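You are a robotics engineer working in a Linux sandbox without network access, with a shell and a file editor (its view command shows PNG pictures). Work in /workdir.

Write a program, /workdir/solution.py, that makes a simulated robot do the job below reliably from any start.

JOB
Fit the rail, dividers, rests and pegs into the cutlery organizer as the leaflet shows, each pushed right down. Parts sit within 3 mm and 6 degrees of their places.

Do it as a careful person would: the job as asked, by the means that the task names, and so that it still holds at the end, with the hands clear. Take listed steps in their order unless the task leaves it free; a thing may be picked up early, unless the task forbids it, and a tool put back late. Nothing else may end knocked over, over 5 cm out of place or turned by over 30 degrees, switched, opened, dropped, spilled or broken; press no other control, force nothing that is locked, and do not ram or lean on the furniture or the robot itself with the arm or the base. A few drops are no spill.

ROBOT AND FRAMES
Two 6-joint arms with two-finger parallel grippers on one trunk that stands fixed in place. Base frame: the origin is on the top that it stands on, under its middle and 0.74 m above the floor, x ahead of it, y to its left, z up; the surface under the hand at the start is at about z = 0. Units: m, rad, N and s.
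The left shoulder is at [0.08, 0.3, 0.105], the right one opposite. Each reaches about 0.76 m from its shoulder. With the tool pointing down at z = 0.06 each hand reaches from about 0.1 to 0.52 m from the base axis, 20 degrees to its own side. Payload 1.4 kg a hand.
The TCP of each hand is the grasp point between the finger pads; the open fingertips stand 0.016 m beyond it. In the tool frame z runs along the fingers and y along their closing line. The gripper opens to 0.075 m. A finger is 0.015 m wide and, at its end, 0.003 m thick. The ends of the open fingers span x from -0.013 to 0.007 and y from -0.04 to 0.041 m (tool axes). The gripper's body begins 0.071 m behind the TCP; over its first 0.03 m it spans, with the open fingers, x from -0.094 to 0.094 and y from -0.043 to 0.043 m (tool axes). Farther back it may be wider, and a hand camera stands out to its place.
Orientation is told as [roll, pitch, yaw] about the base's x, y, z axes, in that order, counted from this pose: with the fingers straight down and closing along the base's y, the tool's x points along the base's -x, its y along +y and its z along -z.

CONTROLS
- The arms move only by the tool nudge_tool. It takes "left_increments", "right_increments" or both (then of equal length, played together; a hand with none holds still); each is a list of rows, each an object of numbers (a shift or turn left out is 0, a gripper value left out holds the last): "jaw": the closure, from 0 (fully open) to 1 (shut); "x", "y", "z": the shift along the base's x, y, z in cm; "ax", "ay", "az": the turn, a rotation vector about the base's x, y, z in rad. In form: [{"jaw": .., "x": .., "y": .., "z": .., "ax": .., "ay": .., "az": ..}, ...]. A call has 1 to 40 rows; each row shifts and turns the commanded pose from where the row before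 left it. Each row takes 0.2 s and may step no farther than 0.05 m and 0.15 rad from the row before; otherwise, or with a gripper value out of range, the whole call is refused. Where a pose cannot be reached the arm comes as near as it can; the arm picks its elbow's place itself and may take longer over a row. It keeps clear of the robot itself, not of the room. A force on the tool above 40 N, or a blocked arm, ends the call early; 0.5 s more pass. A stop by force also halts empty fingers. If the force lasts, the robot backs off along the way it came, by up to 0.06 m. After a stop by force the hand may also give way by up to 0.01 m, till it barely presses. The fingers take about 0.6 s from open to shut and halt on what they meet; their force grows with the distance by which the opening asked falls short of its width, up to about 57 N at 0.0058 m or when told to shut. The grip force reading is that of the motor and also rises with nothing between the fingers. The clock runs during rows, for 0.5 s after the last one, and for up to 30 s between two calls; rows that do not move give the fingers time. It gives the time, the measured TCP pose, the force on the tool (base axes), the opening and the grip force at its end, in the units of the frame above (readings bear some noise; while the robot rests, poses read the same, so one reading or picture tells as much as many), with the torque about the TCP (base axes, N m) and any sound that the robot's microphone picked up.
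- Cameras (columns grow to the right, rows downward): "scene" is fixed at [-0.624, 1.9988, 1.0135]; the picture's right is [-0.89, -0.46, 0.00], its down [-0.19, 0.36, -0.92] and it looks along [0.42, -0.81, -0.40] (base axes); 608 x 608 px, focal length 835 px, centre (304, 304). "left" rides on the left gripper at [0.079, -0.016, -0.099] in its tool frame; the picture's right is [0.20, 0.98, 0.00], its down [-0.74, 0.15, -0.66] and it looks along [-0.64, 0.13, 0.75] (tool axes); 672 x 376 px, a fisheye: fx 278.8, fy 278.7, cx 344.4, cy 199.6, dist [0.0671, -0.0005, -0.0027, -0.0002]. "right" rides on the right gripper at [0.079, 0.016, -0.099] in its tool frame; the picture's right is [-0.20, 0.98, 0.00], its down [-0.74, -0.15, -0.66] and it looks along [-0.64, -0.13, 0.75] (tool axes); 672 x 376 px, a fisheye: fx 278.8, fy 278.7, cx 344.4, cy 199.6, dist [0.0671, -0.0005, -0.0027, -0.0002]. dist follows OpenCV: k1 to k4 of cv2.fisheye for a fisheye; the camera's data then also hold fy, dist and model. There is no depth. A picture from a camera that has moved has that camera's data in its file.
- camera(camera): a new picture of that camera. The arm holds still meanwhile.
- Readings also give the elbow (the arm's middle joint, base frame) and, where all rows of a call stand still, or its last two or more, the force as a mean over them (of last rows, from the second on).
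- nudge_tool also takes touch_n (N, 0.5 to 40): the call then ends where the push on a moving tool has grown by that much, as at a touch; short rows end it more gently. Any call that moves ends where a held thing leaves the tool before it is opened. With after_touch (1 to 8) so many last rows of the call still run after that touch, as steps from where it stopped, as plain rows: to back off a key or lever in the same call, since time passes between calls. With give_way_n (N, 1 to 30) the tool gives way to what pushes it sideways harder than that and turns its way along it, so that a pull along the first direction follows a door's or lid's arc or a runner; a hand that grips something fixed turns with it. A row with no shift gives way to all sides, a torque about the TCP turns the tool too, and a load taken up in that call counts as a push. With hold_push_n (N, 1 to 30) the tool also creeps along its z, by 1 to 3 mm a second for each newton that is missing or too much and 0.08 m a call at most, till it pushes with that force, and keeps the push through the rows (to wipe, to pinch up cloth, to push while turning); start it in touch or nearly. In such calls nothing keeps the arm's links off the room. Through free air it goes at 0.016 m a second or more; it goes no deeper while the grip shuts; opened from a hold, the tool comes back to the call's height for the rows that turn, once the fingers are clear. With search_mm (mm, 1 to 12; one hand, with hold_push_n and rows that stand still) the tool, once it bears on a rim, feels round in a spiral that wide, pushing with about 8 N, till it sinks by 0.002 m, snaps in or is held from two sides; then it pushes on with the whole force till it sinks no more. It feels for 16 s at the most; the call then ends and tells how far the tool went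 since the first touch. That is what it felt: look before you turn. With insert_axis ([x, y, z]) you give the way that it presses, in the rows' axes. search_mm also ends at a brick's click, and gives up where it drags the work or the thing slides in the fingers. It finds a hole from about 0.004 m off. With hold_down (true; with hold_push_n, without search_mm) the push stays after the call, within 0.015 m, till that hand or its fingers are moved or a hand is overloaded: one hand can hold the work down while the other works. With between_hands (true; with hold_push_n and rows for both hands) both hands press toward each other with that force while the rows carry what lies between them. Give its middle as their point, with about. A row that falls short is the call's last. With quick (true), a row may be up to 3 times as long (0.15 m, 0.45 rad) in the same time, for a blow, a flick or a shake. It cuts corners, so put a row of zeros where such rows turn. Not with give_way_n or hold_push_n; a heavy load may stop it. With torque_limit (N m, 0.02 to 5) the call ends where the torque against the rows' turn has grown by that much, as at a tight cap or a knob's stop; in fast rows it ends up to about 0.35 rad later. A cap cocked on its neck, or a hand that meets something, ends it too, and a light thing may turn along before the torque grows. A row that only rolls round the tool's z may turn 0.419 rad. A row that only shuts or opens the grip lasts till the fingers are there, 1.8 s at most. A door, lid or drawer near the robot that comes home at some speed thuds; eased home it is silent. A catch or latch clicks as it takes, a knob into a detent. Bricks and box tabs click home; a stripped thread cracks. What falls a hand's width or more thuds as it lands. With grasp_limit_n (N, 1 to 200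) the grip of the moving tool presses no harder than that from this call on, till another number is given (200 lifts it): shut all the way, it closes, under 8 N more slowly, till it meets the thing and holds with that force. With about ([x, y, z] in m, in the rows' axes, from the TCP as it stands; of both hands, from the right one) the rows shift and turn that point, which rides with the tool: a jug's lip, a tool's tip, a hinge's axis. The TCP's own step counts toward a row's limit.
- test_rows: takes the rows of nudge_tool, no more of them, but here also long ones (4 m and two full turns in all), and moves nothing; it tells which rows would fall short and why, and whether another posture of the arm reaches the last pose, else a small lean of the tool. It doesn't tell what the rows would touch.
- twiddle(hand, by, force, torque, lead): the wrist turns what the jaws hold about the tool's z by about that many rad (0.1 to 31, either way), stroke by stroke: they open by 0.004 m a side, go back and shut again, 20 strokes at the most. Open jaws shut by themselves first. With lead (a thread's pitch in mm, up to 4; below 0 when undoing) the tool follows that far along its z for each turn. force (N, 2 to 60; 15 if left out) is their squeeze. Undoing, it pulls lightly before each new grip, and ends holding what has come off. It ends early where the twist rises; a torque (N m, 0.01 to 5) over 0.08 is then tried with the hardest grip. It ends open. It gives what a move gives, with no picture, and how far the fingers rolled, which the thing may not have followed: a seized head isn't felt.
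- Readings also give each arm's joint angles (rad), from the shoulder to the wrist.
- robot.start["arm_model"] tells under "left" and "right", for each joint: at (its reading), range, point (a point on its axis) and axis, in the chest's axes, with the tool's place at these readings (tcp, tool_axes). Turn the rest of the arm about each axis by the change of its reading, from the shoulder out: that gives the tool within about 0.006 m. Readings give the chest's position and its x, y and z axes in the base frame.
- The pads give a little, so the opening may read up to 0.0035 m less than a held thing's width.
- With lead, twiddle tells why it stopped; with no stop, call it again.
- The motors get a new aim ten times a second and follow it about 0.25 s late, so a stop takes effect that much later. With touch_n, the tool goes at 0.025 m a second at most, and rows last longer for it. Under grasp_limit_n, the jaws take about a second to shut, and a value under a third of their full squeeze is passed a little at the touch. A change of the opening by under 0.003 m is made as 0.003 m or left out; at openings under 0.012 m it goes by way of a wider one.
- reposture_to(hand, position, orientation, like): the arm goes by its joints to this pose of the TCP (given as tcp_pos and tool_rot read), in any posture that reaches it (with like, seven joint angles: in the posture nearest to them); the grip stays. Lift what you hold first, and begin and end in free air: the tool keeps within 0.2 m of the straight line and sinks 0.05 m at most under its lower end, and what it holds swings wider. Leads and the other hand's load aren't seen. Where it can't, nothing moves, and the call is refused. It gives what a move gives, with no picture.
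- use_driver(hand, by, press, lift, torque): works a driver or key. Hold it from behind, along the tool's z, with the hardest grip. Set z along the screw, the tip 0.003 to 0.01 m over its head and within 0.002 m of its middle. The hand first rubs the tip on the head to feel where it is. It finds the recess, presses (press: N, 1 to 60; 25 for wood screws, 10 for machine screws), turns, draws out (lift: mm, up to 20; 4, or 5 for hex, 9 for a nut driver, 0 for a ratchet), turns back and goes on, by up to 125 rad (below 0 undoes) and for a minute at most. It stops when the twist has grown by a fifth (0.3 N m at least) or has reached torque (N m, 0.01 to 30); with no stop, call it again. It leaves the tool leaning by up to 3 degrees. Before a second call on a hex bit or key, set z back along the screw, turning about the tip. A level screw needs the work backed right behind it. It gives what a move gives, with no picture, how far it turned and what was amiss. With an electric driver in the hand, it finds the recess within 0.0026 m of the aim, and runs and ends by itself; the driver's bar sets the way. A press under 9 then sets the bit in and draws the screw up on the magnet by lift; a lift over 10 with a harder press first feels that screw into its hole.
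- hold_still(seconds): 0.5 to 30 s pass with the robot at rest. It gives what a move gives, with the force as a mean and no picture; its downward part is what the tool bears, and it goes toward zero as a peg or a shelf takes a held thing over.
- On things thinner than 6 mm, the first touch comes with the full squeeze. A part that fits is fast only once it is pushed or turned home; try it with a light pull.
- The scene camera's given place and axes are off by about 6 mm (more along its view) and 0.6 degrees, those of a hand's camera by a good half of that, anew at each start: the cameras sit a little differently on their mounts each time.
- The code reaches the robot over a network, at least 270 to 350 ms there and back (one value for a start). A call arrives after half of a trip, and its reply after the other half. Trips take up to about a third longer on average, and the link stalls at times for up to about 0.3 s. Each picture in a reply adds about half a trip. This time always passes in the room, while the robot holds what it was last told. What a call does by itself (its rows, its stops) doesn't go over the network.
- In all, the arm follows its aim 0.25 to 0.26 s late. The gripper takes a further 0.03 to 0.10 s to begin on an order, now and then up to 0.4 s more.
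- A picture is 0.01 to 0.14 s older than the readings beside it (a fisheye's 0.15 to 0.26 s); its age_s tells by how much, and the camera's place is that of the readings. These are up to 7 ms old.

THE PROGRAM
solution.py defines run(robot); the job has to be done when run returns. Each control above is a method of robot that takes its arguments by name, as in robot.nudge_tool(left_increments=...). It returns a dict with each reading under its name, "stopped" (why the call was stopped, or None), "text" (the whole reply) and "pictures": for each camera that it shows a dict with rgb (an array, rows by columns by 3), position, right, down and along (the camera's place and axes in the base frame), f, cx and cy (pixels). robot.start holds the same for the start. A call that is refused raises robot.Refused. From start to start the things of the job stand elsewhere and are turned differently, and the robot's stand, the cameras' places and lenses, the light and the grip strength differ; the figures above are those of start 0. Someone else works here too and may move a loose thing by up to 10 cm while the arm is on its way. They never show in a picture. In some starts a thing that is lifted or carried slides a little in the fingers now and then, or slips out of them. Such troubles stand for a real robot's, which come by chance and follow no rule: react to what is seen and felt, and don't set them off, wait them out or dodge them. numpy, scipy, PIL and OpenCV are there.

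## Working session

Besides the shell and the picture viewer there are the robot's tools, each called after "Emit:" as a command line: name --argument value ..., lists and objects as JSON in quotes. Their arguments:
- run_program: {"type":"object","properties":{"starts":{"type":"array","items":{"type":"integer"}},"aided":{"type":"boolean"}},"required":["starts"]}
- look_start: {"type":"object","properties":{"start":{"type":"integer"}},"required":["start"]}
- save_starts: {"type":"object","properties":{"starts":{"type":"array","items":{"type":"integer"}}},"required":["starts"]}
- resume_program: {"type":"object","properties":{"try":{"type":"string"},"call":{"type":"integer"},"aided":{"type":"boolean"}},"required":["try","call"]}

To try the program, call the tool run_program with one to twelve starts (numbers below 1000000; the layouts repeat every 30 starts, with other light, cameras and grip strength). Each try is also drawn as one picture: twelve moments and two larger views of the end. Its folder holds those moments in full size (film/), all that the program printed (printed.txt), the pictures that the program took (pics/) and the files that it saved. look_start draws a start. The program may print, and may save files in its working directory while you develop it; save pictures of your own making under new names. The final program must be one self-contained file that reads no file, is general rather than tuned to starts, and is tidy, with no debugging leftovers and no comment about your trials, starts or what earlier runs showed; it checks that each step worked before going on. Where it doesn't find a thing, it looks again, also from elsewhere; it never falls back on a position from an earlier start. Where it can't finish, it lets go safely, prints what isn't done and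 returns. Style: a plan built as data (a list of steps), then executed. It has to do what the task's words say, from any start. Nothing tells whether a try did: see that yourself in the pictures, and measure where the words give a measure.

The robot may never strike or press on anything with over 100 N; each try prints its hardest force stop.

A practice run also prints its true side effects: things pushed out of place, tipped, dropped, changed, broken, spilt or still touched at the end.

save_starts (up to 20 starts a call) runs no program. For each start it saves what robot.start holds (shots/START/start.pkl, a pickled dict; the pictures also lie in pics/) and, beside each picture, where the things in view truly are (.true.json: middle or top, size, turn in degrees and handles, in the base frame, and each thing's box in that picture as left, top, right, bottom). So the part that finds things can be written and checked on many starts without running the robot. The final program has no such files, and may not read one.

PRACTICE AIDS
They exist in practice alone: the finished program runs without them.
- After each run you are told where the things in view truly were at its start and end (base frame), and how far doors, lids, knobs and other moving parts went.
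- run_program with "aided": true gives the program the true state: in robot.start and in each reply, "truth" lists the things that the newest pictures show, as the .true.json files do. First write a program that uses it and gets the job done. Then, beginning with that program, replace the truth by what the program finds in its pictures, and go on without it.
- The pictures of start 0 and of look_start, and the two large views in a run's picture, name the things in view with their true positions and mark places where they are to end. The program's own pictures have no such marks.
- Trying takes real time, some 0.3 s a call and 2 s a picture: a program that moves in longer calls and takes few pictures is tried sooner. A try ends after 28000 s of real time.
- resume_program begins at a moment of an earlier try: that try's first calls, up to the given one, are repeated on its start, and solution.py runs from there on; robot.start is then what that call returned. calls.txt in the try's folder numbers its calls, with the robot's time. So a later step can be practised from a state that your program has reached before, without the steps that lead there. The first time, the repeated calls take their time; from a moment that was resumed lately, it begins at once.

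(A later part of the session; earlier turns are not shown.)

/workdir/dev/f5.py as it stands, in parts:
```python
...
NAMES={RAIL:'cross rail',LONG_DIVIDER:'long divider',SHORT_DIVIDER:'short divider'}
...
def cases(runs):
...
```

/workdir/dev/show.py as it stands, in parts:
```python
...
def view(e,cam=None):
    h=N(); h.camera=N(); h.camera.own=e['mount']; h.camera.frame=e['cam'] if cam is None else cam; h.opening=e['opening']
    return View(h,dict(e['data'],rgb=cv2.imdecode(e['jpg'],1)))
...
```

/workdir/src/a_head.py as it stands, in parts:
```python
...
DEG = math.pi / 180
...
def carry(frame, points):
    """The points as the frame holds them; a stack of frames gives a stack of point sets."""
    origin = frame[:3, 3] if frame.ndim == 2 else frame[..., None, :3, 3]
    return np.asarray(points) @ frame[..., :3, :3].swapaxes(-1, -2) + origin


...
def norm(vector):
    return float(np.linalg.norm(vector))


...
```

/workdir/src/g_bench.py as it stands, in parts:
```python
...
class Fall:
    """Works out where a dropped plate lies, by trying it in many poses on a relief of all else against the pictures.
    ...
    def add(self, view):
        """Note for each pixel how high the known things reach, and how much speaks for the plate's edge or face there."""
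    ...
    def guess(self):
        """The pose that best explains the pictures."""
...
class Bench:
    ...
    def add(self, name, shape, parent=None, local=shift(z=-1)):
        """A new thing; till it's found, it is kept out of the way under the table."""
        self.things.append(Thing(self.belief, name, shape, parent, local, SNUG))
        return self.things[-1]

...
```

Emit:
run_program --starts '[16,18,19,20,21,23,24,28]' --aided true

```text
start 16: the program ran to its end; ended at 1352 s after 529 calls; force stops 0; side effects: none; picture: runs/031_start16/film.png
truly, at the start (base frame, m): cutlery organizer middle [0.267, 0.205, 0.03], turned -92.0 degrees; cross rail middle [0.36, 0.58, 0.028], turned 0.0 degrees; long divider middle [0.305, 0.54, 0.028], turned 0.0 degrees; long divider middle [0.305, 0.5, 0.028], turned 0.0 degrees; long divider middle [0.305, 0.46, 0.028], turned 0.0 degrees; short divider middle [0.393, -0.085, 0.028], turned 0.0 degrees; short divider middle [0.393, -0.155, 0.028], turned 0.0 degrees; dish peg middle [0.26, -0.065, 0.043], turned -90.0 degrees; dish peg middle [0.26, -0.12, 0.043], turned -90.0 degrees; dish peg middle [0.26, -0.175, 0.043], turned -90.0 degrees; dish peg middle [0.315, -0.065, 0.043], turned -90.0 degrees; dish peg middle [0.315, -0.12, 0.043], turned -90.0 degrees; dish peg middle [0.315, -0.175, 0.043], turned -90.0 degrees; cutlery rest middle [0.2, -0.06, 0.025], turned -90.0 degrees; cutlery rest middle [0.149, -0.136, 0.02], turned 162.0 degrees; cutlery rest middle [0.08, -0.146, 0.02], turned -22.0 degrees
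truly, at the end (base frame, m): cutlery organizer middle [0.267, 0.205, 0.03], turned -92.0 degrees; cross rail middle [0.329, 0.203, 0.037], turned -92.0 degrees; long divider middle [0.267, 0.211, 0.037], turned -2.0 degrees; long divider middle [0.269, 0.269, 0.037], turned -2.0 degrees; long divider middle [0.27, 0.327, 0.037], turned -2.0 degrees; short divider middle [0.352, 0.147, 0.037], turned -1.0 degrees; short divider middle [0.351, 0.084, 0.037], turned -2.0 degrees; dish peg middle [0.26, -0.065, 0.043], turned -90.0 degrees; dish peg middle [0.26, -0.12, 0.043], turned -90.0 degrees; dish peg middle [0.26, -0.175, 0.043], turned -90.0 degrees; dish peg middle [0.315, -0.065, 0.043], turned -90.0 degrees; dish peg middle [0.315, -0.175, 0.043], turned -90.0 degrees; cutlery rest middle [0.2, -0.06, 0.025], turned -90.0 degrees; cutlery rest middle [0.149, -0.136, 0.02], turned 162.0 degrees; cutlery rest middle [0.08, -0.146, 0.02], turned -22.0 degrees
found 4 long divider [307.6 425.2  21.7] yaw -0 tilt 0 | true (array([322., 422.,  22.]), -1.0, 0)
done long divider 2 334
found 4 short divider [338.  127.8  72.6] yaw -2 tilt 9 | true (array([348., 124.,  75.]), -2.0, 11)
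done short divider 1 442
found 4 short divider [395.1 -63.4  22.5] yaw 0 tilt 91 | true (array([403., -67.,  23.]), 0.0, 90)
handed over
done short divider 2 524
All parts are fitted.
JUDGE OK [1.3 1. ]
cpu 92 pictures 129 troubles 6 jams 5

start 18: the program ran to its end; ended at 2997 s after 782 calls; force stops 0; side effects: org long2 is still touched; picture: runs/031_start18/film.png
truly, at the start (base frame, m): cutlery organizer middle [0.325, 0.003, 0.03], turned -86.0 degrees; cross rail middle [0.36, 0.38, 0.028], turned 0.0 degrees; long divider middle [0.305, 0.34, 0.028], turned 0.0 degrees; long divider middle [0.305, 0.3, 0.028], turned 0.0 degrees; long divider middle [0.305, 0.26, 0.028], turned 0.0 degrees; short divider middle [0.393, -0.285, 0.028], turned 0.0 degrees; short divider middle [0.393, -0.355, 0.028], turned 0.0 degrees; dish peg middle [0.26, -0.265, 0.043], turned -90.0 degrees; dish peg middle [0.26, -0.32, 0.043], turned -90.0 degrees; dish peg middle [0.26, -0.375, 0.043], turned -90.0 degrees; dish peg middle [0.315, -0.265, 0.043], turned -90.0 degrees; dish peg middle [0.315, -0.32, 0.043], turned -90.0 degrees; dish peg middle [0.315, -0.375, 0.043], turned -90.0 degrees; cutlery rest middle [0.004, -0.121, 0.02], turned 80.0 degrees; cutlery rest middle [0.193, -0.48, 0.02], turned -177.0 degrees; leaflet middle [0.601, -0.016, 0.133], turned -90.0 degrees
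truly, at the end (base frame, m): cutlery organizer middle [0.4, 0.005, 0.03], turned -104.0 degrees; cross rail middle [0.108, 0.129, 0.022], turned -91.0 degrees; long divider middle [0.025, 0.171, 0.028], turned -8.0 degrees; long divider middle [0.046, 0.138, 0.022], turned -3.0 degrees; long divider middle [0.056, 0.254, 0.084], turned -4.0 degrees; short divider middle [0.133, 0.071, 0.022], turned -4.0 degrees; short divider middle [0.469, -0.27, 0.036], turned 5.0 degrees; dish peg middle [0.26, -0.265, 0.043], turned -90.0 degrees; dish peg middle [0.26, -0.32, 0.043], turned -90.0 degrees; dish peg middle [0.26, -0.375, 0.043], turned -90.0 degrees; dish peg middle [0.315, -0.265, 0.043], turned -90.0 degrees; dish peg middle [0.315, -0.32, 0.043], turned -90.0 degrees; dish peg middle [0.315, -0.375, 0.043], turned -90.0 degrees; cutlery rest middle [0.004, -0.121, 0.02], turned 80.0 degrees; cutlery rest middle [0.132, -0.204, 0.02], turned 17.0 degrees; cutlery rest middle [0.193, -0.48, 0.02], turned -177.0 degrees
found 4 rail [375.2   9.8  42. ] yaw -91 tilt 89 | true (array([373.,  -5.,  41.]), -92.0, 89)
handed over
done cross rail 172
found 4 short divider [433.3 -77.2  61.2] yaw -6 tilt 89 | true (array([430., -94.,  62.]), -7.0, 90)
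handed over
done short divider 1 372
found 7 short divider [ 476.  -248.5   25.8] yaw 11 tilt 19 | true (array([ 469., -270.,   36.]), -16.0, 90)
found 4 short divider [ 471.3 -252.8   26.2] yaw 8 tilt 8 | true (array([ 469., -270.,   36.]), -16.0, 90)
not found short divider
found 7 short divider [ 469.8 -247.3   29. ] yaw 8 tilt 8 | true (array([ 469., -270.,   36.]), -16.0, 90)
not found short divider
found 8 short divider [ 561.3 -133.3   21.5] yaw 91 tilt 9 | true (array([ 469., -270.,   36.]), 5.0, 90)
found 8 short divider [ 561.6 -149.    22.4] yaw 94 tilt 18 | true (array([ 469., -270.,   36.]), 5.0, 90)
not found short divider
not found short divider
found 7 short divider [ 531.  -145.2   18.6] yaw 91 tilt 11 | true (array([ 469., -270.,   36.]), 5.0, 90)
not found short divider
not found short divider
found 5 short divider [ 410.5 -101.1   37.5] yaw 95 tilt 0 | true (array([416., -48.,  37.]), 4.0, 0)
Stopped, because short divider 2: the right arm was stopped: out of reach.
Not done: short divider 2
JUDGE BAD cross rail(376,13,-10) long divider 1(384,11,-15) long divider 2(376,11,-15) long divider 3(377,9,-12) n6 [0, 0]
cpu 739 pictures 246 troubles 20 jams 1

start 19: the program ran to its end; ended at 1065 s after 296 calls; force stops 0; side effects: none; picture: runs/031_start19/film.png
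truly, at the start (base frame, m): cutlery organizer middle [0.291, 0.159, 0.03], turned -95.0 degrees; cross rail middle [0.36, 0.53, 0.028], turned 0.0 degrees; long divider middle [0.305, 0.49, 0.028], turned 0.0 degrees; long divider middle [0.305, 0.45, 0.028], turned 0.0 degrees; long divider middle [0.305, 0.41, 0.028], turned 0.0 degrees; short divider middle [0.393, -0.135, 0.028], turned 0.0 degrees; short divider middle [0.393, -0.205, 0.028], turned 0.0 degrees; dish peg middle [0.26, -0.115, 0.043], turned -90.0 degrees; dish peg middle [0.26, -0.17, 0.043], turned -90.0 degrees; dish peg middle [0.26, -0.225, 0.043], turned -90.0 degrees; dish peg middle [0.315, -0.115, 0.043], turned -90.0 degrees; dish peg middle [0.315, -0.17, 0.043], turned -90.0 degrees; dish peg middle [0.315, -0.225, 0.043], turned -90.0 degrees; cutlery rest middle [0.2, -0.11, 0.025], turned -90.0 degrees; cutlery rest middle [0.077, -0.059, 0.02], turned -124.0 degrees; cutlery rest middle [0.238, -0.337, 0.02], turned -153.0 degrees
truly, at the end (base frame, m): cutlery organizer middle [0.291, 0.159, 0.03], turned -95.0 degrees; cross rail middle [0.353, 0.152, 0.037], turned -95.0 degrees; long divider middle [0.305, 0.49, 0.028], turned 0.0 degrees; long divider middle [0.305, 0.45, 0.028], turned 0.0 degrees; long divider middle [0.308, 0.373, 0.015], turned -3.0 degrees; short divider middle [0.393, -0.135, 0.028], turned 0.0 degrees; short divider middle [0.393, -0.205, 0.028], turned 0.0 degrees; dish peg middle [0.26, -0.115, 0.043], turned -90.0 degrees; dish peg middle [0.26, -0.17, 0.043], turned -90.0 degrees; dish peg middle [0.26, -0.225, 0.043], turned -90.0 degrees; dish peg middle [0.315, -0.115, 0.043], turned -90.0 degrees; dish peg middle [0.315, -0.17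, 0.043], turned -90.0 degrees; dish peg middle [0.315, -0.225, 0.043], turned -90.0 degrees; cutlery rest middle [0.2, -0.11, 0.025], turned -90.0 degrees; cutlery rest middle [0.077, -0.059, 0.02], turned -124.0 degrees; cutlery rest middle [0.238, -0.337, 0.02], turned -153.0 degrees
found 4 long divider [301.5 388.5  17.8] yaw -2 tilt 120 | true (array([308., 373.,  15.]), -3.0, 125)
found 4 long divider [302.2 387.7  13.7] yaw -2 tilt 118 | true (array([308., 373.,  15.]), -3.0, 125)
found 4 long divider [302. 388.  15.] yaw -2 tilt 118 | true (array([308., 373.,  15.]), -3.0, 125)
found 4 long divider [301.7 385.2  16.4] yaw -2 tilt 123 | true (array([308., 373.,  15.]), -3.0, 125)
found 4 long divider [301.4 386.   15.7] yaw -2 tilt 125 | true (array([308., 373.,  15.]), -3.0, 125)
found 4 long divider [303.8 388.2  14.5] yaw -2 tilt 118 | true (array([308., 373.,  15.]), -3.0, 125)
found 4 long divider [302.6 387.6  13.8] yaw -2 tilt 118 | true (array([308., 373.,  15.]), -3.0, 125)
found 4 long divider [301.9 386.4  14.9] yaw -2 tilt 124 | true (array([308., 373.,  15.]), -3.0, 125)
found 4 long divider [299.6 388.3  20.3] yaw -2 tilt 121 | true (array([308., 373.,  15.]), -3.0, 125)
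found 4 long divider [301.5 388.6  18.7] yaw -2 tilt 120 | true (array([308., 373.,  15.]), -3.0, 125)
found 4 long divider [301.8 387.5  17.2] yaw -2 tilt 119 | true (array([308., 373.,  15.]), -3.0, 125)
found 4 long divider [301.9 384.8  16.1] yaw -2 tilt 123 | true (array([308., 373.,  15.]), -3.0, 125)
found 4 long divider [301.3 386.2  14.6] yaw -2 tilt 125 | true (array([308., 373.,  15.]), -3.0, 125)
Stopped, because long divider 1: it takes too many moves.
Not done: long divider 1, long divider 2, long divider 3, short divider 1, short divider 2
JUDGE BAD long divider 1(93,2,-22) long divider 2(151,2,-22) long divider 3(209,2,-22) short divider 1(231,5,-9) n5 [1.6 0. ]
cpu 181 pictures 116 troubles 15 jams 0

start 20: the program ran to its end; ended at 1644 s after 456 calls; force stops 0; side effects: none; picture: runs/031_start20/film.png
truly, at the start (base frame, m): cutlery organizer middle [0.337, 0.3, 0.03], turned -94.0 degrees; cross rail middle [0.36, 0.68, 0.028], turned 0.0 degrees; long divider middle [0.305, 0.64, 0.028], turned 0.0 degrees; long divider middle [0.305, 0.6, 0.028], turned 0.0 degrees; long divider middle [0.305, 0.56, 0.028], turned 0.0 degrees; short divider middle [0.393, 0.015, 0.028], turned 0.0 degrees; short divider middle [0.393, -0.055, 0.028], turned 0.0 degrees; dish peg middle [0.26, 0.035, 0.043], turned -90.0 degrees; dish peg middle [0.26, -0.02, 0.043], turned -90.0 degrees; dish peg middle [0.26, -0.075, 0.043], turned -90.0 degrees; dish peg middle [0.315, 0.035, 0.043], turned -90.0 degrees; dish peg middle [0.315, -0.02, 0.043], turned -90.0 degrees; dish peg middle [0.315, -0.075, 0.043], turned -90.0 degrees; cutlery rest middle [0.009, 0.121, 0.02], turned -34.0 degrees; cutlery rest middle [0.2,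 -0.02, 0.025], turned -90.0 degrees; cutlery rest middle [0.104, -0.037, 0.02], turned -59.0 degrees
truly, at the end (base frame, m): cutlery organizer middle [0.337, 0.3, 0.03], turned -94.0 degrees; cross rail middle [0.399, 0.296, 0.037], turned -94.0 degrees; long divider middle [0.337, 0.306, 0.037], turned -4.0 degrees; long divider middle [0.341, 0.364, 0.037], turned -4.0 degrees; long divider middle [0.345, 0.422, 0.037], turned -4.0 degrees; short divider middle [0.421, 0.238, 0.037], turned -4.0 degrees; short divider middle [0.516, -0.011, 0.003], turned 136.0 degrees; dish peg middle [0.26, 0.035, 0.043], turned -90.0 degrees; dish peg middle [0.26, -0.02, 0.043], turned -90.0 degrees; dish peg middle [0.26, -0.075, 0.043], turned -90.0 degrees; dish peg middle [0.315, 0.035, 0.043], turned -90.0 degrees; dish peg middle [0.315, -0.02, 0.043], turned -90.0 degrees; dish peg middle [0.315, -0.075, 0.043], turned -90.0 degrees; cutlery rest middle [0.009, 0.121, 0.02], turned -34.0 degrees; cutlery rest middle [0.2, -0.02, 0.025], turned -90.0 degrees; cutlery rest middle [0.104, -0.037, 0.02], turned -59.0 degrees
done long divider 1 135
found 4 long divider [359.1 527.5  19.8] yaw -1 tilt 0 | true (array([360., 525.,  22.]), -1.0, 0)
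done long divider 3 237
found 4 short divider [514.4 -12.    3.2] yaw -44 tilt 90 | true (array([516., -11.,   3.]), 136.0, 90)
found 4 short divider [514.9 -12.6   4.7] yaw -45 tilt 88 | true (array([516., -11.,   3.]), 136.0, 90)
found 4 short divider [513.  -12.4   2.5] yaw -45 tilt 90 | true (array([516., -11.,   3.]), 136.0, 90)
found 4 short divider [513.3 -12.9   3.1] yaw -45 tilt 90 | true (array([516., -11.,   3.]), 136.0, 90)
found 4 short divider [512.9 -13.2   0.6] yaw -44 tilt 91 | true (array([516., -11.,   3.]), 136.0, 90)
found 4 short divider [512.  -13.9   3.6] yaw -44 tilt 90 | true (array([516., -11.,   3.]), 136.0, 90)
found 4 short divider [512.3 -14.9   3.6] yaw -45 tilt 90 | true (array([516., -11.,   3.]), 136.0, 90)
found 4 short divider [513.7 -13.9   0.8] yaw -45 tilt 91 | true (array([516., -11.,   3.]), 136.0, 90)
found 4 short divider [511.9 -14.    3.2] yaw -44 tilt 90 | true (array([516., -11.,   3.]), 136.0, 90)
found 4 short divider [511.1 -14.8   3.6] yaw -45 tilt 90 | true (array([516., -11.,   3.]), 136.0, 90)
found 7 short divider [510.9 -14.3   3. ] yaw -44 tilt 90 | true (array([516., -11.,   3.]), 136.0, 90)
found 4 short divider [512.4 -14.1   2.7] yaw -45 tilt 90 | true (array([516., -11.,   3.]), 136.0, 90)
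found 7 short divider [510.7 -15.9   2.3] yaw -45 tilt 90 | true (array([516., -11.,   3.]), 136.0, 90)
found 4 short divider [510.6 -14.3   3. ] yaw -44 tilt 90 | true (array([516., -11.,   3.]), 136.0, 90)
Stopped, because short divider 2: it takes too many moves.
Not done: short divider 2
JUDGE BAD short divider 2(62,0,0) n1 [0.6 0. ]
cpu 303 pictures 134 troubles 16 jams 0

start 21: the program ran to its end; ended at 956 s after 352 calls; force stops 0; side effects: none; picture: runs/031_start21/film.png
truly, at the start (base frame, m): cutlery organizer middle [0.294, 0.119, 0.03], turned -102.0 degrees; cross rail middle [0.36, 0.48, 0.028], turned 0.0 degrees; long divider middle [0.305, 0.44, 0.028], turned 0.0 degrees; long divider middle [0.305, 0.4, 0.028], turned 0.0 degrees; long divider middle [0.305, 0.36, 0.028], turned 0.0 degrees; short divider middle [0.393, -0.185, 0.028], turned 0.0 degrees; short divider middle [0.393, -0.255, 0.028], turned 0.0 degrees; dish peg middle [0.26, -0.165, 0.043], turned -90.0 degrees; dish peg middle [0.26, -0.22, 0.043], turned -90.0 degrees; dish peg middle [0.26, -0.275, 0.043], turned -90.0 degrees; dish peg middle [0.315, -0.165, 0.043], turned -90.0 degrees; dish peg middle [0.315, -0.22, 0.043], turned -90.0 degrees; dish peg middle [0.315, -0.275, 0.043], turned -90.0 degrees; cutlery rest middle [0.036, -0.08, 0.02], turned 38.0 degrees; cutlery rest middle [0.119, -0.132, 0.02], turned -177.0 degrees; cutlery rest middle [0.239, -0.4, 0.02], turned 174.0 degrees
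truly, at the end (base frame, m): cutlery organizer middle [0.294, 0.119, 0.03], turned -102.0 degrees; cross rail middle [0.355, 0.106, 0.037], turned -102.0 degrees; long divider middle [0.32, 0.238, 0.037], turned -12.0 degrees; long divider middle [0.308, 0.181, 0.037], turned -12.0 degrees; long divider middle [0.297, 0.124, 0.037], turned -12.0 degrees; short divider middle [0.356, -0.015, 0.037], turned -11.0 degrees; short divider middle [0.369, 0.046, 0.037], turned -12.0 degrees; dish peg middle [0.26, -0.165, 0.043], turned -90.0 degrees; dish peg middle [0.26, -0.22, 0.043], turned -90.0 degrees; dish peg middle [0.26, -0.275, 0.043], turned -90.0 degrees; dish peg middle [0.315, -0.165, 0.043], turned -90.0 degrees; dish peg middle [0.315, -0.22, 0.043], turned -90.0 degrees; dish peg middle [0.315, -0.275, 0.043], turned -90.0 degrees; cutlery rest middle [0.036, -0.08, 0.02], turned 38.0 degrees; cutlery rest middle [0.119, -0.132, 0.02], turned -177.0 degrees; cutlery rest middle [0.239, -0.4, 0.02], turned 174.0 degrees
found 4 rail [370.6 132.4  60.8] yaw -93 tilt 8 | true (array([366., 136.,  61.]), -93.0, 8)
done cross rail 105
found 4 short divider [ 411.9 -116.4   21.5] yaw -5 tilt 0 | true (array([ 409., -112.,   22.]), -4.0, 0)
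done short divider 1 284
found 4 short divider [ 406.6 -179.8   41.5] yaw -1 tilt 0 | true (array([ 405., -174.,   42.]), -1.0, 0)
done short divider 2 346
All parts are fitted.
JUDGE OK [2. 1.]
cpu 71 pictures 89 troubles 3 jams 0

start 23: the program ran to its end; ended at 1133 s after 397 calls; force stops 0; side effects: none; picture: runs/031_start23/film.png
truly, at the start (base frame, m): cutlery organizer middle [0.293, -0.241, 0.03], turned -91.0 degrees; cross rail middle [0.31, 0.13, 0.028], turned 0.0 degrees; long divider middle [0.255, 0.09, 0.028], turned 0.0 degrees; long divider middle [0.255, 0.05, 0.028], turned 0.0 degrees; long divider middle [0.255, 0.01, 0.028], turned 0.0 degrees; short divider middle [0.343, -0.535, 0.028], turned 0.0 degrees; short divider middle [0.343, -0.605, 0.028], turned 0.0 degrees; dish peg middle [0.21, -0.515, 0.043], turned -90.0 degrees; dish peg middle [0.21, -0.57, 0.043], turned -90.0 degrees; dish peg middle [0.21, -0.625, 0.043], turned -90.0 degrees; dish peg middle [0.265, -0.515, 0.043], turned -90.0 degrees; dish peg middle [0.265, -0.57, 0.043], turned -90.0 degrees; dish peg middle [0.265, -0.625, 0.043], turned -90.0 degrees; cutlery rest middle [0.017, -0.458, 0.02], turned -93.0 degrees; cutlery rest middle [0.15, -0.57, 0.025], turned -90.0 degrees; cutlery rest middle [-0.008, -0.629, 0.02], turned 163.0 degrees
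truly, at the end (base frame, m): cutlery organizer middle [0.293, -0.241, 0.03], turned -91.0 degrees; cross rail middle [0.354, -0.241, 0.037], turned -91.0 degrees; long divider middle [0.292, -0.234, 0.037], turned 0.0 degrees; long divider middle [0.293, -0.177, 0.037], turned 0.0 degrees; long divider middle [0.294, -0.119, 0.037], turned 0.0 degrees; short divider middle [0.38, -0.298, 0.037], turned -1.0 degrees; short divider middle [0.378, -0.36, 0.037], turned 0.0 degrees; dish peg middle [0.21, -0.515, 0.043], turned -90.0 degrees; dish peg middle [0.21, -0.57, 0.043], turned -90.0 degrees; dish peg middle [0.21, -0.625, 0.043], turned -90.0 degrees; dish peg middle [0.265, -0.515, 0.043], turned -90.0 degrees; dish peg middle [0.265, -0.57, 0.043], turned -90.0 degrees; dish peg middle [0.265, -0.625, 0.043], turned -90.0 degrees; cutlery rest middle [0.017, -0.458, 0.02], turned -93.0 degrees; cutlery rest middle [0.15, -0.57, 0.025], turned -90.0 degrees; cutlery rest middle [-0.008, -0.629, 0.02], turned 163.0 degrees
found 7 rail [337.  179.6  15. ] yaw -35 tilt 119 | true (array([342., 174.,  13.]), -36.0, 119)
found 4 rail [337.  178.6  13.2] yaw -35 tilt 119 | true (array([342., 174.,  13.]), -36.0, 119)
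found 4 rail [335.9 178.8  14. ] yaw -35 tilt 118 | true (array([342., 174.,  13.]), -36.0, 119)
found 4 rail [335.1 177.4  13.4] yaw -35 tilt 112 | true (array([342., 174.,  13.]), -36.0, 119)
handed over
done cross rail 148
found 4 long divider [ 299.7 -107.1   67.3] yaw -1 tilt 15 | true (array([ 302., -112.,   68.]), -1.0, 15)
done long divider 2 252
found 4 long divider [316.  -67.7  71.1] yaw 1 tilt 17 | true (array([320., -72.,  72.]), 1.0, 17)
done long divider 3 314
All parts are fitted.
JUDGE OK [1.5 1. ]
cpu 121 pictures 109 troubles 6 jams 0

start 24: the program ran to its end; ended at 690 s after 197 calls; force stops 0; side effects: none; picture: runs/031_start24/film.png
truly, at the start (base frame, m): cutlery organizer middle [0.334, 0.313, 0.03], turned -85.0 degrees; cross rail middle [0.36, 0.68, 0.028], turned 0.0 degrees; long divider middle [0.305, 0.64, 0.028], turned 0.0 degrees; long divider middle [0.305, 0.6, 0.028], turned 0.0 degrees; long divider middle [0.305, 0.56, 0.028], turned 0.0 degrees; short divider middle [0.393, 0.015, 0.028], turned 0.0 degrees; short divider middle [0.393, -0.055, 0.028], turned 0.0 degrees; dish peg middle [0.26, 0.035, 0.043], turned -90.0 degrees; dish peg middle [0.26, -0.02, 0.043], turned -90.0 degrees; dish peg middle [0.26, -0.075, 0.043], turned -90.0 degrees; dish peg middle [0.315, 0.035, 0.043], turned -90.0 degrees; dish peg middle [0.315, -0.02, 0.043], turned -90.0 degrees; dish peg middle [0.315, -0.075, 0.043], turned -90.0 degrees; cutlery rest middle [0.113, 0.174, 0.02], turned -163.0 degrees; cutlery rest middle [0.054, 0.115, 0.02], turned 39.0 degrees; cutlery rest middle [0.087, -0.116, 0.02], turned -64.0 degrees
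truly, at the end (base frame, m): cutlery organizer middle [0.334, 0.313, 0.03], turned -85.0 degrees; cross rail middle [0.304, -0.184, 0.022], turned 179.0 degrees; long divider middle [0.305, 0.64, 0.028], turned 0.0 degrees; long divider middle [0.305, 0.6, 0.028], turned 0.0 degrees; long divider middle [0.305, 0.56, 0.028], turned 0.0 degrees; short divider middle [0.393, 0.015, 0.028], turned 0.0 degrees; short divider middle [0.393, -0.055, 0.028], turned 0.0 degrees; dish peg middle [0.26, 0.035, 0.043], turned -90.0 degrees; dish peg middle [0.26, -0.02, 0.043], turned -90.0 degrees; dish peg middle [0.26, -0.075, 0.043], turned -90.0 degrees; dish peg middle [0.315, 0.035, 0.043], turned -90.0 degrees; dish peg middle [0.315, -0.02, 0.043], turned -90.0 degrees; dish peg middle [0.315, -0.075, 0.043], turned -90.0 degrees; cutlery rest middle [0.113, 0.174, 0.02], turned -163.0 degrees; cutlery rest middle [0.054, 0.115, 0.02], turned 39.0 degrees; cutlery rest middle [0.087, -0.116, 0.02], turned -64.0 degrees
found 4 rail [401.  319.7  63.3] yaw -87 tilt 92 | true (array([411., 319.,  62.]), -88.0, 90)
handed over
found 4 rail [ 300.4 -187.3   21.4] yaw -180 tilt 0 | true (array([ 304., -184.,   22.]), 179.0, 0)
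found 4 rail [ 301.3 -187.4   21.9] yaw -180 tilt 0 | true (array([ 304., -184.,   22.]), 179.0, 0)
found 4 rail [ 301.2 -187.1   22.4] yaw -180 tilt 0 | true (array([ 304., -184.,   22.]), 179.0, 0)
found 4 rail [ 300.8 -186.4   22.1] yaw -180 tilt 0 | true (array([ 304., -184.,   22.]), 179.0, 0)
found 4 rail [ 300.7 -187.    22.5] yaw -180 tilt 0 | true (array([ 304., -184.,   22.]), 179.0, 0)
found 4 rail [ 301.1 -187.2   21.9] yaw 180 tilt 0 | true (array([ 304., -184.,   22.]), 179.0, 0)
found 4 rail [ 300.9 -186.7   23. ] yaw -180 tilt 1 | true (array([ 304., -184.,   22.]), 179.0, 0)
found 4 rail [ 302.  -187.3   21.3] yaw -180 tilt 0 | true (array([ 304., -184.,   22.]), 179.0, 0)
found 4 rail [ 301.9 -188.2   20.7] yaw -180 tilt 0 | true (array([ 304., -184.,   22.]), 179.0, 0)
found 4 rail [ 300.6 -186.3   22.3] yaw -180 tilt 0 | true (array([ 304., -184.,   22.]), 179.0, 0)
Stopped, because cross rail: it takes too many moves.
Not done: cross rail, long divider 1, long divider 2, long divider 3, short divider 1, short divider 2
JUDGE BAD cross rail(511,84,-15) long divider 1(127,5,-9) long divider 2(185,5,-9) long divider 3(243,5,-9) n6 [0, 0]
cpu 149 pictures 79 troubles 11 jams 0

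start 28: the program ran to its end; ended at 1441 s after 517 calls; force stops 0; side effects: none; picture: runs/031_start28/film.png
truly, at the start (base frame, m): cutlery organizer middle [0.335, 0.186, 0.03], turned -89.0 degrees; cross rail middle [0.36, 0.58, 0.028], turned 0.0 degrees; long divider middle [0.305, 0.54, 0.028], turned 0.0 degrees; long divider middle [0.305, 0.5, 0.028], turned 0.0 degrees; long divider middle [0.305, 0.46, 0.028], turned 0.0 degrees; short divider middle [0.393, -0.085, 0.028], turned 0.0 degrees; short divider middle [0.393, -0.155, 0.028], turned 0.0 degrees; dish peg middle [0.26, -0.065, 0.043], turned -90.0 degrees; dish peg middle [0.26, -0.12, 0.043], turned -90.0 degrees; dish peg middle [0.26, -0.175, 0.043], turned -90.0 degrees; dish peg middle [0.315, -0.065, 0.043], turned -90.0 degrees; dish peg middle [0.315, -0.12, 0.043], turned -90.0 degrees; dish peg middle [0.315, -0.175, 0.043], turned -90.0 degrees; cutlery rest middle [0.085, -0.056, 0.02], turned 149.0 degrees; cutlery rest middle [0.061, -0.138, 0.02], turned -16.0 degrees; cutlery rest middle [0.233, -0.272, 0.02], turned 59.0 degrees
truly, at the end (base frame, m): cutlery organizer middle [0.335, 0.186, 0.03], turned -89.0 degrees; cross rail middle [0.397, 0.187, 0.037], turned -89.0 degrees; long divider middle [0.334, 0.192, 0.037], turned 1.0 degrees; long divider middle [0.334, 0.251, 0.037], turned 1.0 degrees; long divider middle [0.333, 0.308, 0.037], turned 1.0 degrees; short divider middle [0.424, 0.132, 0.037], turned 1.0 degrees; short divider middle [0.425, 0.07, 0.037], turned 1.0 degrees; dish peg middle [0.26, -0.065, 0.043], turned -90.0 degrees; dish peg middle [0.26, -0.12, 0.043], turned -90.0 degrees; dish peg middle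 [0.26, -0.175, 0.043], turned -90.0 degrees; dish peg middle [0.314, -0.065, 0.043], turned -82.0 degrees; dish peg middle [0.315, -0.12, 0.043], turned -90.0 degrees; dish peg middle [0.315, -0.175, 0.043], turned -90.0 degrees; cutlery rest middle [0.085, -0.056, 0.02], turned 149.0 degrees; cutlery rest middle [0.061, -0.138, 0.02], turned -16.0 degrees; cutlery rest middle [0.233, -0.272, 0.02], turned 59.0 degrees
found 4 long divider [350.7 282.8  51.6] yaw -4 tilt 91 | true (array([358., 287.,  52.]), -4.0, 91)
handed over
done long divider 1 204
found 4 long divider [338.3 222.6  67.7] yaw 3 tilt 15 | true (array([343., 225.,  68.]), 3.0, 15)
done long divider 3 311
found 4 short divider [335.  -47.5  19.4] yaw -35 tilt 90 | true (array([338., -43.,  18.]), -35.0, 90)
handed over
done short divider 1 440
All parts are fitted.
JUDGE OK [1. 0.]
cpu 87 pictures 126 troubles 3 jams 0
```

```bash
cd /workdir; awk '/DROPPED short/{n++} n>=2' runs/031_start18/trace.txt | grep -v -E "fit (organizer|board|rack).* (0\.[6-9]|1\.0)|watch|thread|back_off" | cut -c1-170 | head -150 | tail -135
```

```text
[416 t1221 p112] find_plate -> short divider [ 471.3 -252.8   26.2] yaw 8 tilt 8 | true (array([ 469., -270.,   36.]), -16.0, 90)
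[416 t1221 p112] plan 
[416 t1221 p112] pick short divider right cost 18.2 at [ 468.8 -254.2    4.4] tool [-7.2  0.  35. ] tilt 0.50
[416 t1221 p112] grasp short divider right tool [-7.2  0.  35. ]
[418 t1235 p113]    fit short divider 0.20 n262 c1 [ 0.1  0.2 -0.3  0.2 -0.2 -0.1]  REJECT
[418 t1235 p113] TROUBLE in grasp the short divider isn't where it was
[418 t1235 p113] TROUBLE in pick the short divider isn't where it was
[418 t1235 p113] find short divider
[418 t1235 p113] find_plate
[432 t1300 p120]    fit short divider 0.25 n224 c1 [-0.5  0.6  0.1 -0.7  0.4  1.4]  REJECT
[434 t1314 p121]    fit short divider 0.35 n106 c15 [-6.2 -0.6  1.1  0.  -0.3  7.1]  REJECT
[436 t1330 p122] TROUBLE in find the short divider can't be found
[436 t1330 p122] find short divider
[436 t1330 p122] find_plate
[454 t1431 p129]    fit short divider 0.54 n173 c14 [-4.5  6.6  2.7  2.1  0.8  0.1]  
[454 t1431 p129] find_plate -> short divider [ 469.8 -247.3   29. ] yaw 8 tilt 8 | true (array([ 469., -270.,   36.]), -16.0, 90)
[454 t1431 p129] plan 
[454 t1431 p129] pick short divider right cost 22.8 at [ 466.8 -246.1    7.3] tool [-7.2  0.  35. ] tilt 0.50
[454 t1431 p129] grasp short divider right tool [-7.2  0.  35. ]
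[456 t1449 p130]    fit short divider 0.10 n260 c1 [ 0.2  0.4 -1.5 -0.1 -0.5 -0.2]  REJECT
[456 t1449 p130] TROUBLE in grasp the short divider isn't where it was
[456 t1449 p130] TROUBLE in pick the short divider isn't where it was
[456 t1449 p130] find short divider
[456 t1449 p130] find_plate
[470 t1516 p135]    fit short divider 0.36 n280 c3 [1.4 0.8 2.3 6.8 0.5 0.4]  REJECT
[474 t1544 p137]    fit short divider 0.37 n106 c5 [ 1.5 -0.   0.1  0.2  0.7  4.5]  REJECT
[476 t1558 p138]    fit short divider 0.37 n247 c14 [ 9.3 -1.8 -0.  -5.6  2.7  4.8]  REJECT
[479 t1583 p139] TROUBLE in find the short divider can't be found
[479 t1583 p139] find short divider
[479 t1583 p139] find_plate
[496 t1678 p147]    fit short divider 0.63 n165 c17 [  6.5   1.8   8.2 -13.9   0.3   0.1]  
[496 t1678 p147] find_plate -> short divider [ 561.3 -133.3   21.5] yaw 91 tilt 9 | true (array([ 469., -270.,   36.]), 5.0, 90)
[496 t1678 p147] plan 
[496 t1678 p147] TROUBLE in plan the short divider can't be brought to its seat with any grip
[496 t1678 p147] find short divider
[496 t1678 p147] find_plate
[516 t1802 p155]    fit short divider 0.43 n255 c17 [ 5.8 11.3 10.3 16.5 -4.  -2.7]  
[516 t1802 p155] find_plate -> short divider [ 561.6 -149.    22.4] yaw 94 tilt 18 | true (array([ 469., -270.,   36.]), 5.0, 90)
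[516 t1802 p155] plan 
[516 t1802 p155] TROUBLE in plan the short divider can't be brought to its seat with any grip
[516 t1802 p155] find short divider
[516 t1802 p155] find_plate
[543 t1960 p164] TROUBLE in find the short divider can't be found
[543 t1960 p164] find short divider
[543 t1960 p164] find_plate
[565 t2102 p173] TROUBLE in find the short divider can't be found
[565 t2102 p173] find short divider
[565 t2102 p173] find_plate
[583 t2187 p180]    fit short divider 0.49 n115 c20 [-3.4 12.5  8.8 13.7 -0.2 -0. ]  
[583 t2187 p180] find_plate -> short divider [ 531.  -145.2   18.6] yaw 91 tilt 11 | true (array([ 469., -270.,   36.]), 5.0, 90)
[583 t2187 p180] plan 
[583 t2187 p180] TROUBLE in plan the short divider can't be brought to its seat with any grip
[583 t2187 p180] find short divider
[583 t2187 p180] find_plate
[595 t2244 p184]    fit short divider 0.29 n242 c3 [ 1.2 -4.7  2.8 -6.7 -1.   0.3]  REJECT
[610 t2337 p189] TROUBLE in find the short divider can't be found
[610 t2337 p189] find short divider
[610 t2337 p189] find_plate
[626 t2422 p197]    fit short divider 0.38 n214 c13 [-1.3 -5.5  3.1  5.8  2.3 -2.1]  REJECT
[629 t2442 p198] TROUBLE in find the short divider can't be found
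[629 t2442 p198] find short divider
[629 t2442 p198] find_plate
[642 t2509 p203]    fit short divider 0.66 n137 c1 [ 3.2  1.4 -0.5 -0.3  0.1 -0.4]  
[642 t2509 p203] find_plate -> short divider [ 410.5 -101.1   37.5] yaw 95 tilt 0 | true (array([416., -48.,  37.]), 4.0, 0)
[642 t2509 p203] plan 
[642 t2509 p203] pick short divider right cost 15.0 at [ 410.4 -101.2   15.5] tool [ 7.2  0.  35. ] tilt 0.62
[642 t2509 p203] grasp short divider right tool [ 7.2  0.  35. ]
[644 t2520 p204]    fit short divider 0.62 n147 c6 [ 2.6  6.2  1.6  0.2  0.2 -0.3] WIDE 
[646 t2523 p205]    fit short divider 0.53 n175 c2 [ 0.3 -0.  -0.3 -0.1  0.  -0. ]  
[650 t2532 p206]    fit short divider 0.60 n26 c2 [-0.1  0.2 -0.7  0.1 -0.2  0.2]  
[652 t2539 p207]    fit short divider 0.45 n144 c1 [ 0.3  0.   0.2 -0.  -0.2 -0.1]  
[652 t2539 p207] pick done, slid [-0.2 -0.3  0.   0.3  0.1 -0.2] w5.5
[652 t2539 p207] put 
[652 t2539 p207] destination organizer [429.3 -94.7  15.4]
[653 t2546 p207] insert organizer [429.3 -94.7  15.4]
[654 t2546 p208] TROUBLE in insert the organizer isn't where it was
[654 t2546 p208] TROUBLE in put the organizer isn't where it was
[654 t2546 p208] find organizer
[654 t2546 p208] find_fixture organizer [331.5  14.9]
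[658 t2562 p209]    footprint organizer 1.91 [405.  20.] -102
[658 t2562 p209]    fit organizer 0.58 n900 c4 [-1.  -0.3 -0.7 -0.3  0.4 -1.3]  
[658 t2562 p209] put 
[658 t2562 p209] destination organizer [ 463.6 -115.5   15. ]
[661 t2579 p209] insert organizer [ 463.6 -115.5   15. ]
[662 t2579 p210]    fit organizer 0.49 n900 c3 [0.4 1.2 0.5 0.3 0.1 0.2]  
[662 t2579 p210]    fit short divider 0.35 n144 c0 [-0.1  0.  -0.   0.   0.  -0. ]  REJECT
[662 t2579 p210] find_load 
[662 t2579 p210]    fit short divider 0.57 n150 c2 [ 7.9  0.  -0.2 -0.1 -4.8  0.1]  REJECT
[665 t2586 p211]    fit organizer 0.45 n900 c27 [ 0.2  1.8  1.1  0.2  0.1 -0.2]  
[665 t2586 p211]    fit short divider 0.31 n144 c0 [ 0.  0. -0.  0.  0. -0.]  REJECT
[665 t2586 p211] find_load 
[665 t2586 p211]    fit short divider 0.58 n167 c1 [ 0.1 -0.  -1.8 -0.1  0.3  0.1]  REJECT
[670 t2599 p212]    fit organizer 0.44 n900 c6 [ 1.2  0.5 -0.6  0.1 -0.1 -0.2]  REJECT
[670 t2599 p212]    fit organizer 0.44 n899 c0 [ 1.3  0.5 -0.7  0.1 -0.1 -0.2]  REJECT
[670 t2599 p212] TROUBLE in insert the organizer isn't where it was
[670 t2599 p212] TROUBLE in put the organizer isn't where it was
[671 t2603 p212] find organizer
[671 t2603 p212] find_fixture organizer [406.4  18.9]
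[674 t2617 p213]    footprint organizer 1.49 [410.  20.] -102
[674 t2617 p213]    fit organizer 0.51 n900 c2 [ 1.  -4.2 -1.1 -0.   0.3 -1.2]  REJECT
[676 t2622 p214]    footprint organizer 1.31 [410.  20.] -102
[676 t2622 p214]    fit organizer 0.49 n900 c1 [-0.  -3.8 -0.5 -0.1  0.2 -0.9]  REJECT
[678 t2628 p215]    footprint organizer 0.65 [315. 230.] 90
[680 t2638 p216]    footprint organizer 1.65 [405.  15.] -102
[682 t2643 p217]    footprint organizer 0.88 [ 315. -190.] 90
[685 t2658 p218]    footprint organizer 1.10 [410. -40.] -15
[689 t2676 p219]    footprint organizer 1.20 [410.  20.] -102
[689 t2676 p219]    fit organizer 0.50 n900 c1 [ 1.6 -4.3  0.1  0.   0.2 -1.2]  REJECT
[692 t2682 p220]    footprint organizer 1.97 [410.  20.] -102
[692 t2682 p220]    fit organizer 0.49 n900 c2 [ 1.1 -3.7  1.3 -0.1  0.2 -1.2]  REJECT
[695 t2696 p221]    footprint organizer 0.85 [465.  65.] -15
[697 t2702 p222]    footprint organizer 1.41 [405.  20.] -102
[699 t2708 p223]    footprint organizer 1.07 [ 340. -220.] -108
[702 t2723 p224]    footprint organizer 1.82 [405.  15.] -102
[706 t2741 p225]    footprint organizer 1.85 [410.  20.] -102
[706 t2741 p225]    fit organizer 0.52 n900 c1 [ 2.2 -3.9 -0.6 -0.1  0.  -1.2]  REJECT
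[708 t2745 p226]    footprint organizer 1.73 [405.  20.] -102
[708 t2745 p226]    fit organizer 0.56 n900 c1 [ 1.9  1.  -0.7 -0.1  0.  -1.2]  
[708 t2745 p226] put 
[708 t2745 p226] destination organizer [ 464.1 -117.2   15.2]
[711 t2762 p226] insert organizer [ 464.1 -117.2   15.2]
[712 t2762 p227]    fit short divider 0.24 n144 c1 [ 0.   0.1 -0.   0.   0.  -0. ]  REJECT
[712 t2762 p227] find_load 
[712 t2762 p227]    fit short divider 0.65 n61 c5 [-1.2  0.2  4.6 -0.1 11.   0. ]  REJECT
[715 t2769 p228]    fit organizer 0.48 n900 c4 [ 0.1 -0.4 -0.9  0.1 -0.   0.1]  
[715 t2769 p228]    fit short divider 0.25 n144 c1 [ 0.   0.1  0.   0.   0.1 -0.1]  REJECT
[715 t2769 p228] find_load 
[715 t2769 p228]    fit short divider 0.60 n117 c5 [-0.5 -0.  -4.  -0.2 -7.6 -0. ]  REJECT
[717 t2775 p229] TROUBLE in insert the organizer isn't where it was
[717 t2775 p229] TROUBLE in put the organizer isn't where it was
[718 t2779 p229] find organizer
[718 t2779 p229] find_fixture organizer [406.2  18.4]
[722 t2795 p230]    footprint organizer 1.32 [410.  20.] -102
[722 t2795 p230]    fit organizer 0.50 n900 c1 [ 2.8 -4.7  0.3  0.   0.1 -1.3]  REJECT
[727 t2818 p231]    footprint organizer 1.60 [395.  10.] -102
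```

```bash
cd /workdir/dev; cat > f8.py <<'E'
from f5 import *
seen={}
for name,E,p,O,true in cases(sys.argv[1:]):
    if not true: continue
    key=(name.split('#')[0],tuple(np.round(true['centre'],1))); seen[key]=seen.get(key,0)+1
    if seen[key]>(12 if '18' in name else 1): continue
    F=Fall(p,O,p.leaflet,np.random.default_rng(0)); sc=F.scores; box=[]
    F.scores=lambda t,r:box.append(sc(t,r)) or box[-1]
    for e in E: F.add(view(e))
    g=F.guess(); d=norm(carry(g,p.shape.middle)-true['centre'])*1000
    print(name,NAMES[p.shape][:5],'%4.0f'%d,'' if d<12 else 'BAD','tilt %.0f/%.0f'%(math.acos(g[2,2])/DEG,true['tilt']),'views',len(E),'score %.0f per view %.0f'%(box[-1].max(),box[-1].max()/len(E)),flush=True)
E
time python3 f8.py 031_16 031_18 031_19 031_20 031_21 031_23 031_24 031_28
```

```text
031_16#0 long     3  tilt 2/0 views 4 score 2840 per view 710
031_16#1 short    8  tilt 2/11 views 4 score 131 per view 33
031_16#2 short    3  tilt 93/90 views 4 score 596 per view 149
031_18#0 cross    3  tilt 87/89 views 4 score 4554 per view 1138
031_18#1 short    4  tilt 91/90 views 4 score 270 per view 68
031_18#2 short   12 BAD tilt 9/90 views 7 score 332 per view 47
031_18#3 short   14 BAD tilt 8/90 views 4 score 184 per view 46
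031_18#4 short   12  tilt 7/90 views 9 score 347 per view 39
031_18#5 short   12 BAD tilt 7/90 views 7 score 497 per view 71
031_18#6 short   11  tilt 10/90 views 9 score 287 per view 32
031_18#7 short   11  tilt 15/90 views 8 score 308 per view 38
031_18#8 short   11  tilt 7/90 views 8 score 77 per view 10
031_18#9 short   21 BAD tilt 15/90 views 9 score 304 per view 34
031_18#10 short   11  tilt 7/90 views 9 score 287 per view 32
031_18#11 short   20 BAD tilt 13/90 views 7 score 73 per view 10
031_18#12 short   17 BAD tilt 8/90 views 9 score 152 per view 17
031_18#13 short  146 BAD tilt 26/90 views 9 score 16 per view 2
031_19#0 long    76 BAD tilt 122/0 views 4 score 4387 per view 1097
031_19#1 long     3  tilt 117/125 views 4 score 4630 per view 1157
031_20#0 long     2  tilt 5/0 views 4 score 2879 per view 720
031_20#1 short    3  tilt 83/90 views 4 score 593 per view 148
031_21#0 cross    2  tilt 9/8 views 4 score 4110 per view 1028
031_21#1 short    1  tilt 0/0 views 4 score 1438 per view 360
031_21#2 short    1  tilt 2/0 views 4 score 398 per view 100
031_23#0 cross    3  tilt 114/119 views 7 score 7298 per view 1043
031_23#4 long     1  tilt 14/15 views 4 score 233 per view 58
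031_24#0 cross    2  tilt 89/90 views 4 score 4200 per view 1050
031_24#1 cross    2  tilt 5/0 views 4 score 3604 per view 901
031_28#0 long     3  tilt 89/91 views 4 score 1863 per view 466
031_28#1 long     1  tilt 14/15 views 4 score 1000 per view 250
031_28#2 short    3  tilt 96/90 views 4 score 654 per view 164
real	4m35.158s
user	4m48.962s
sys	0m2.857s
```

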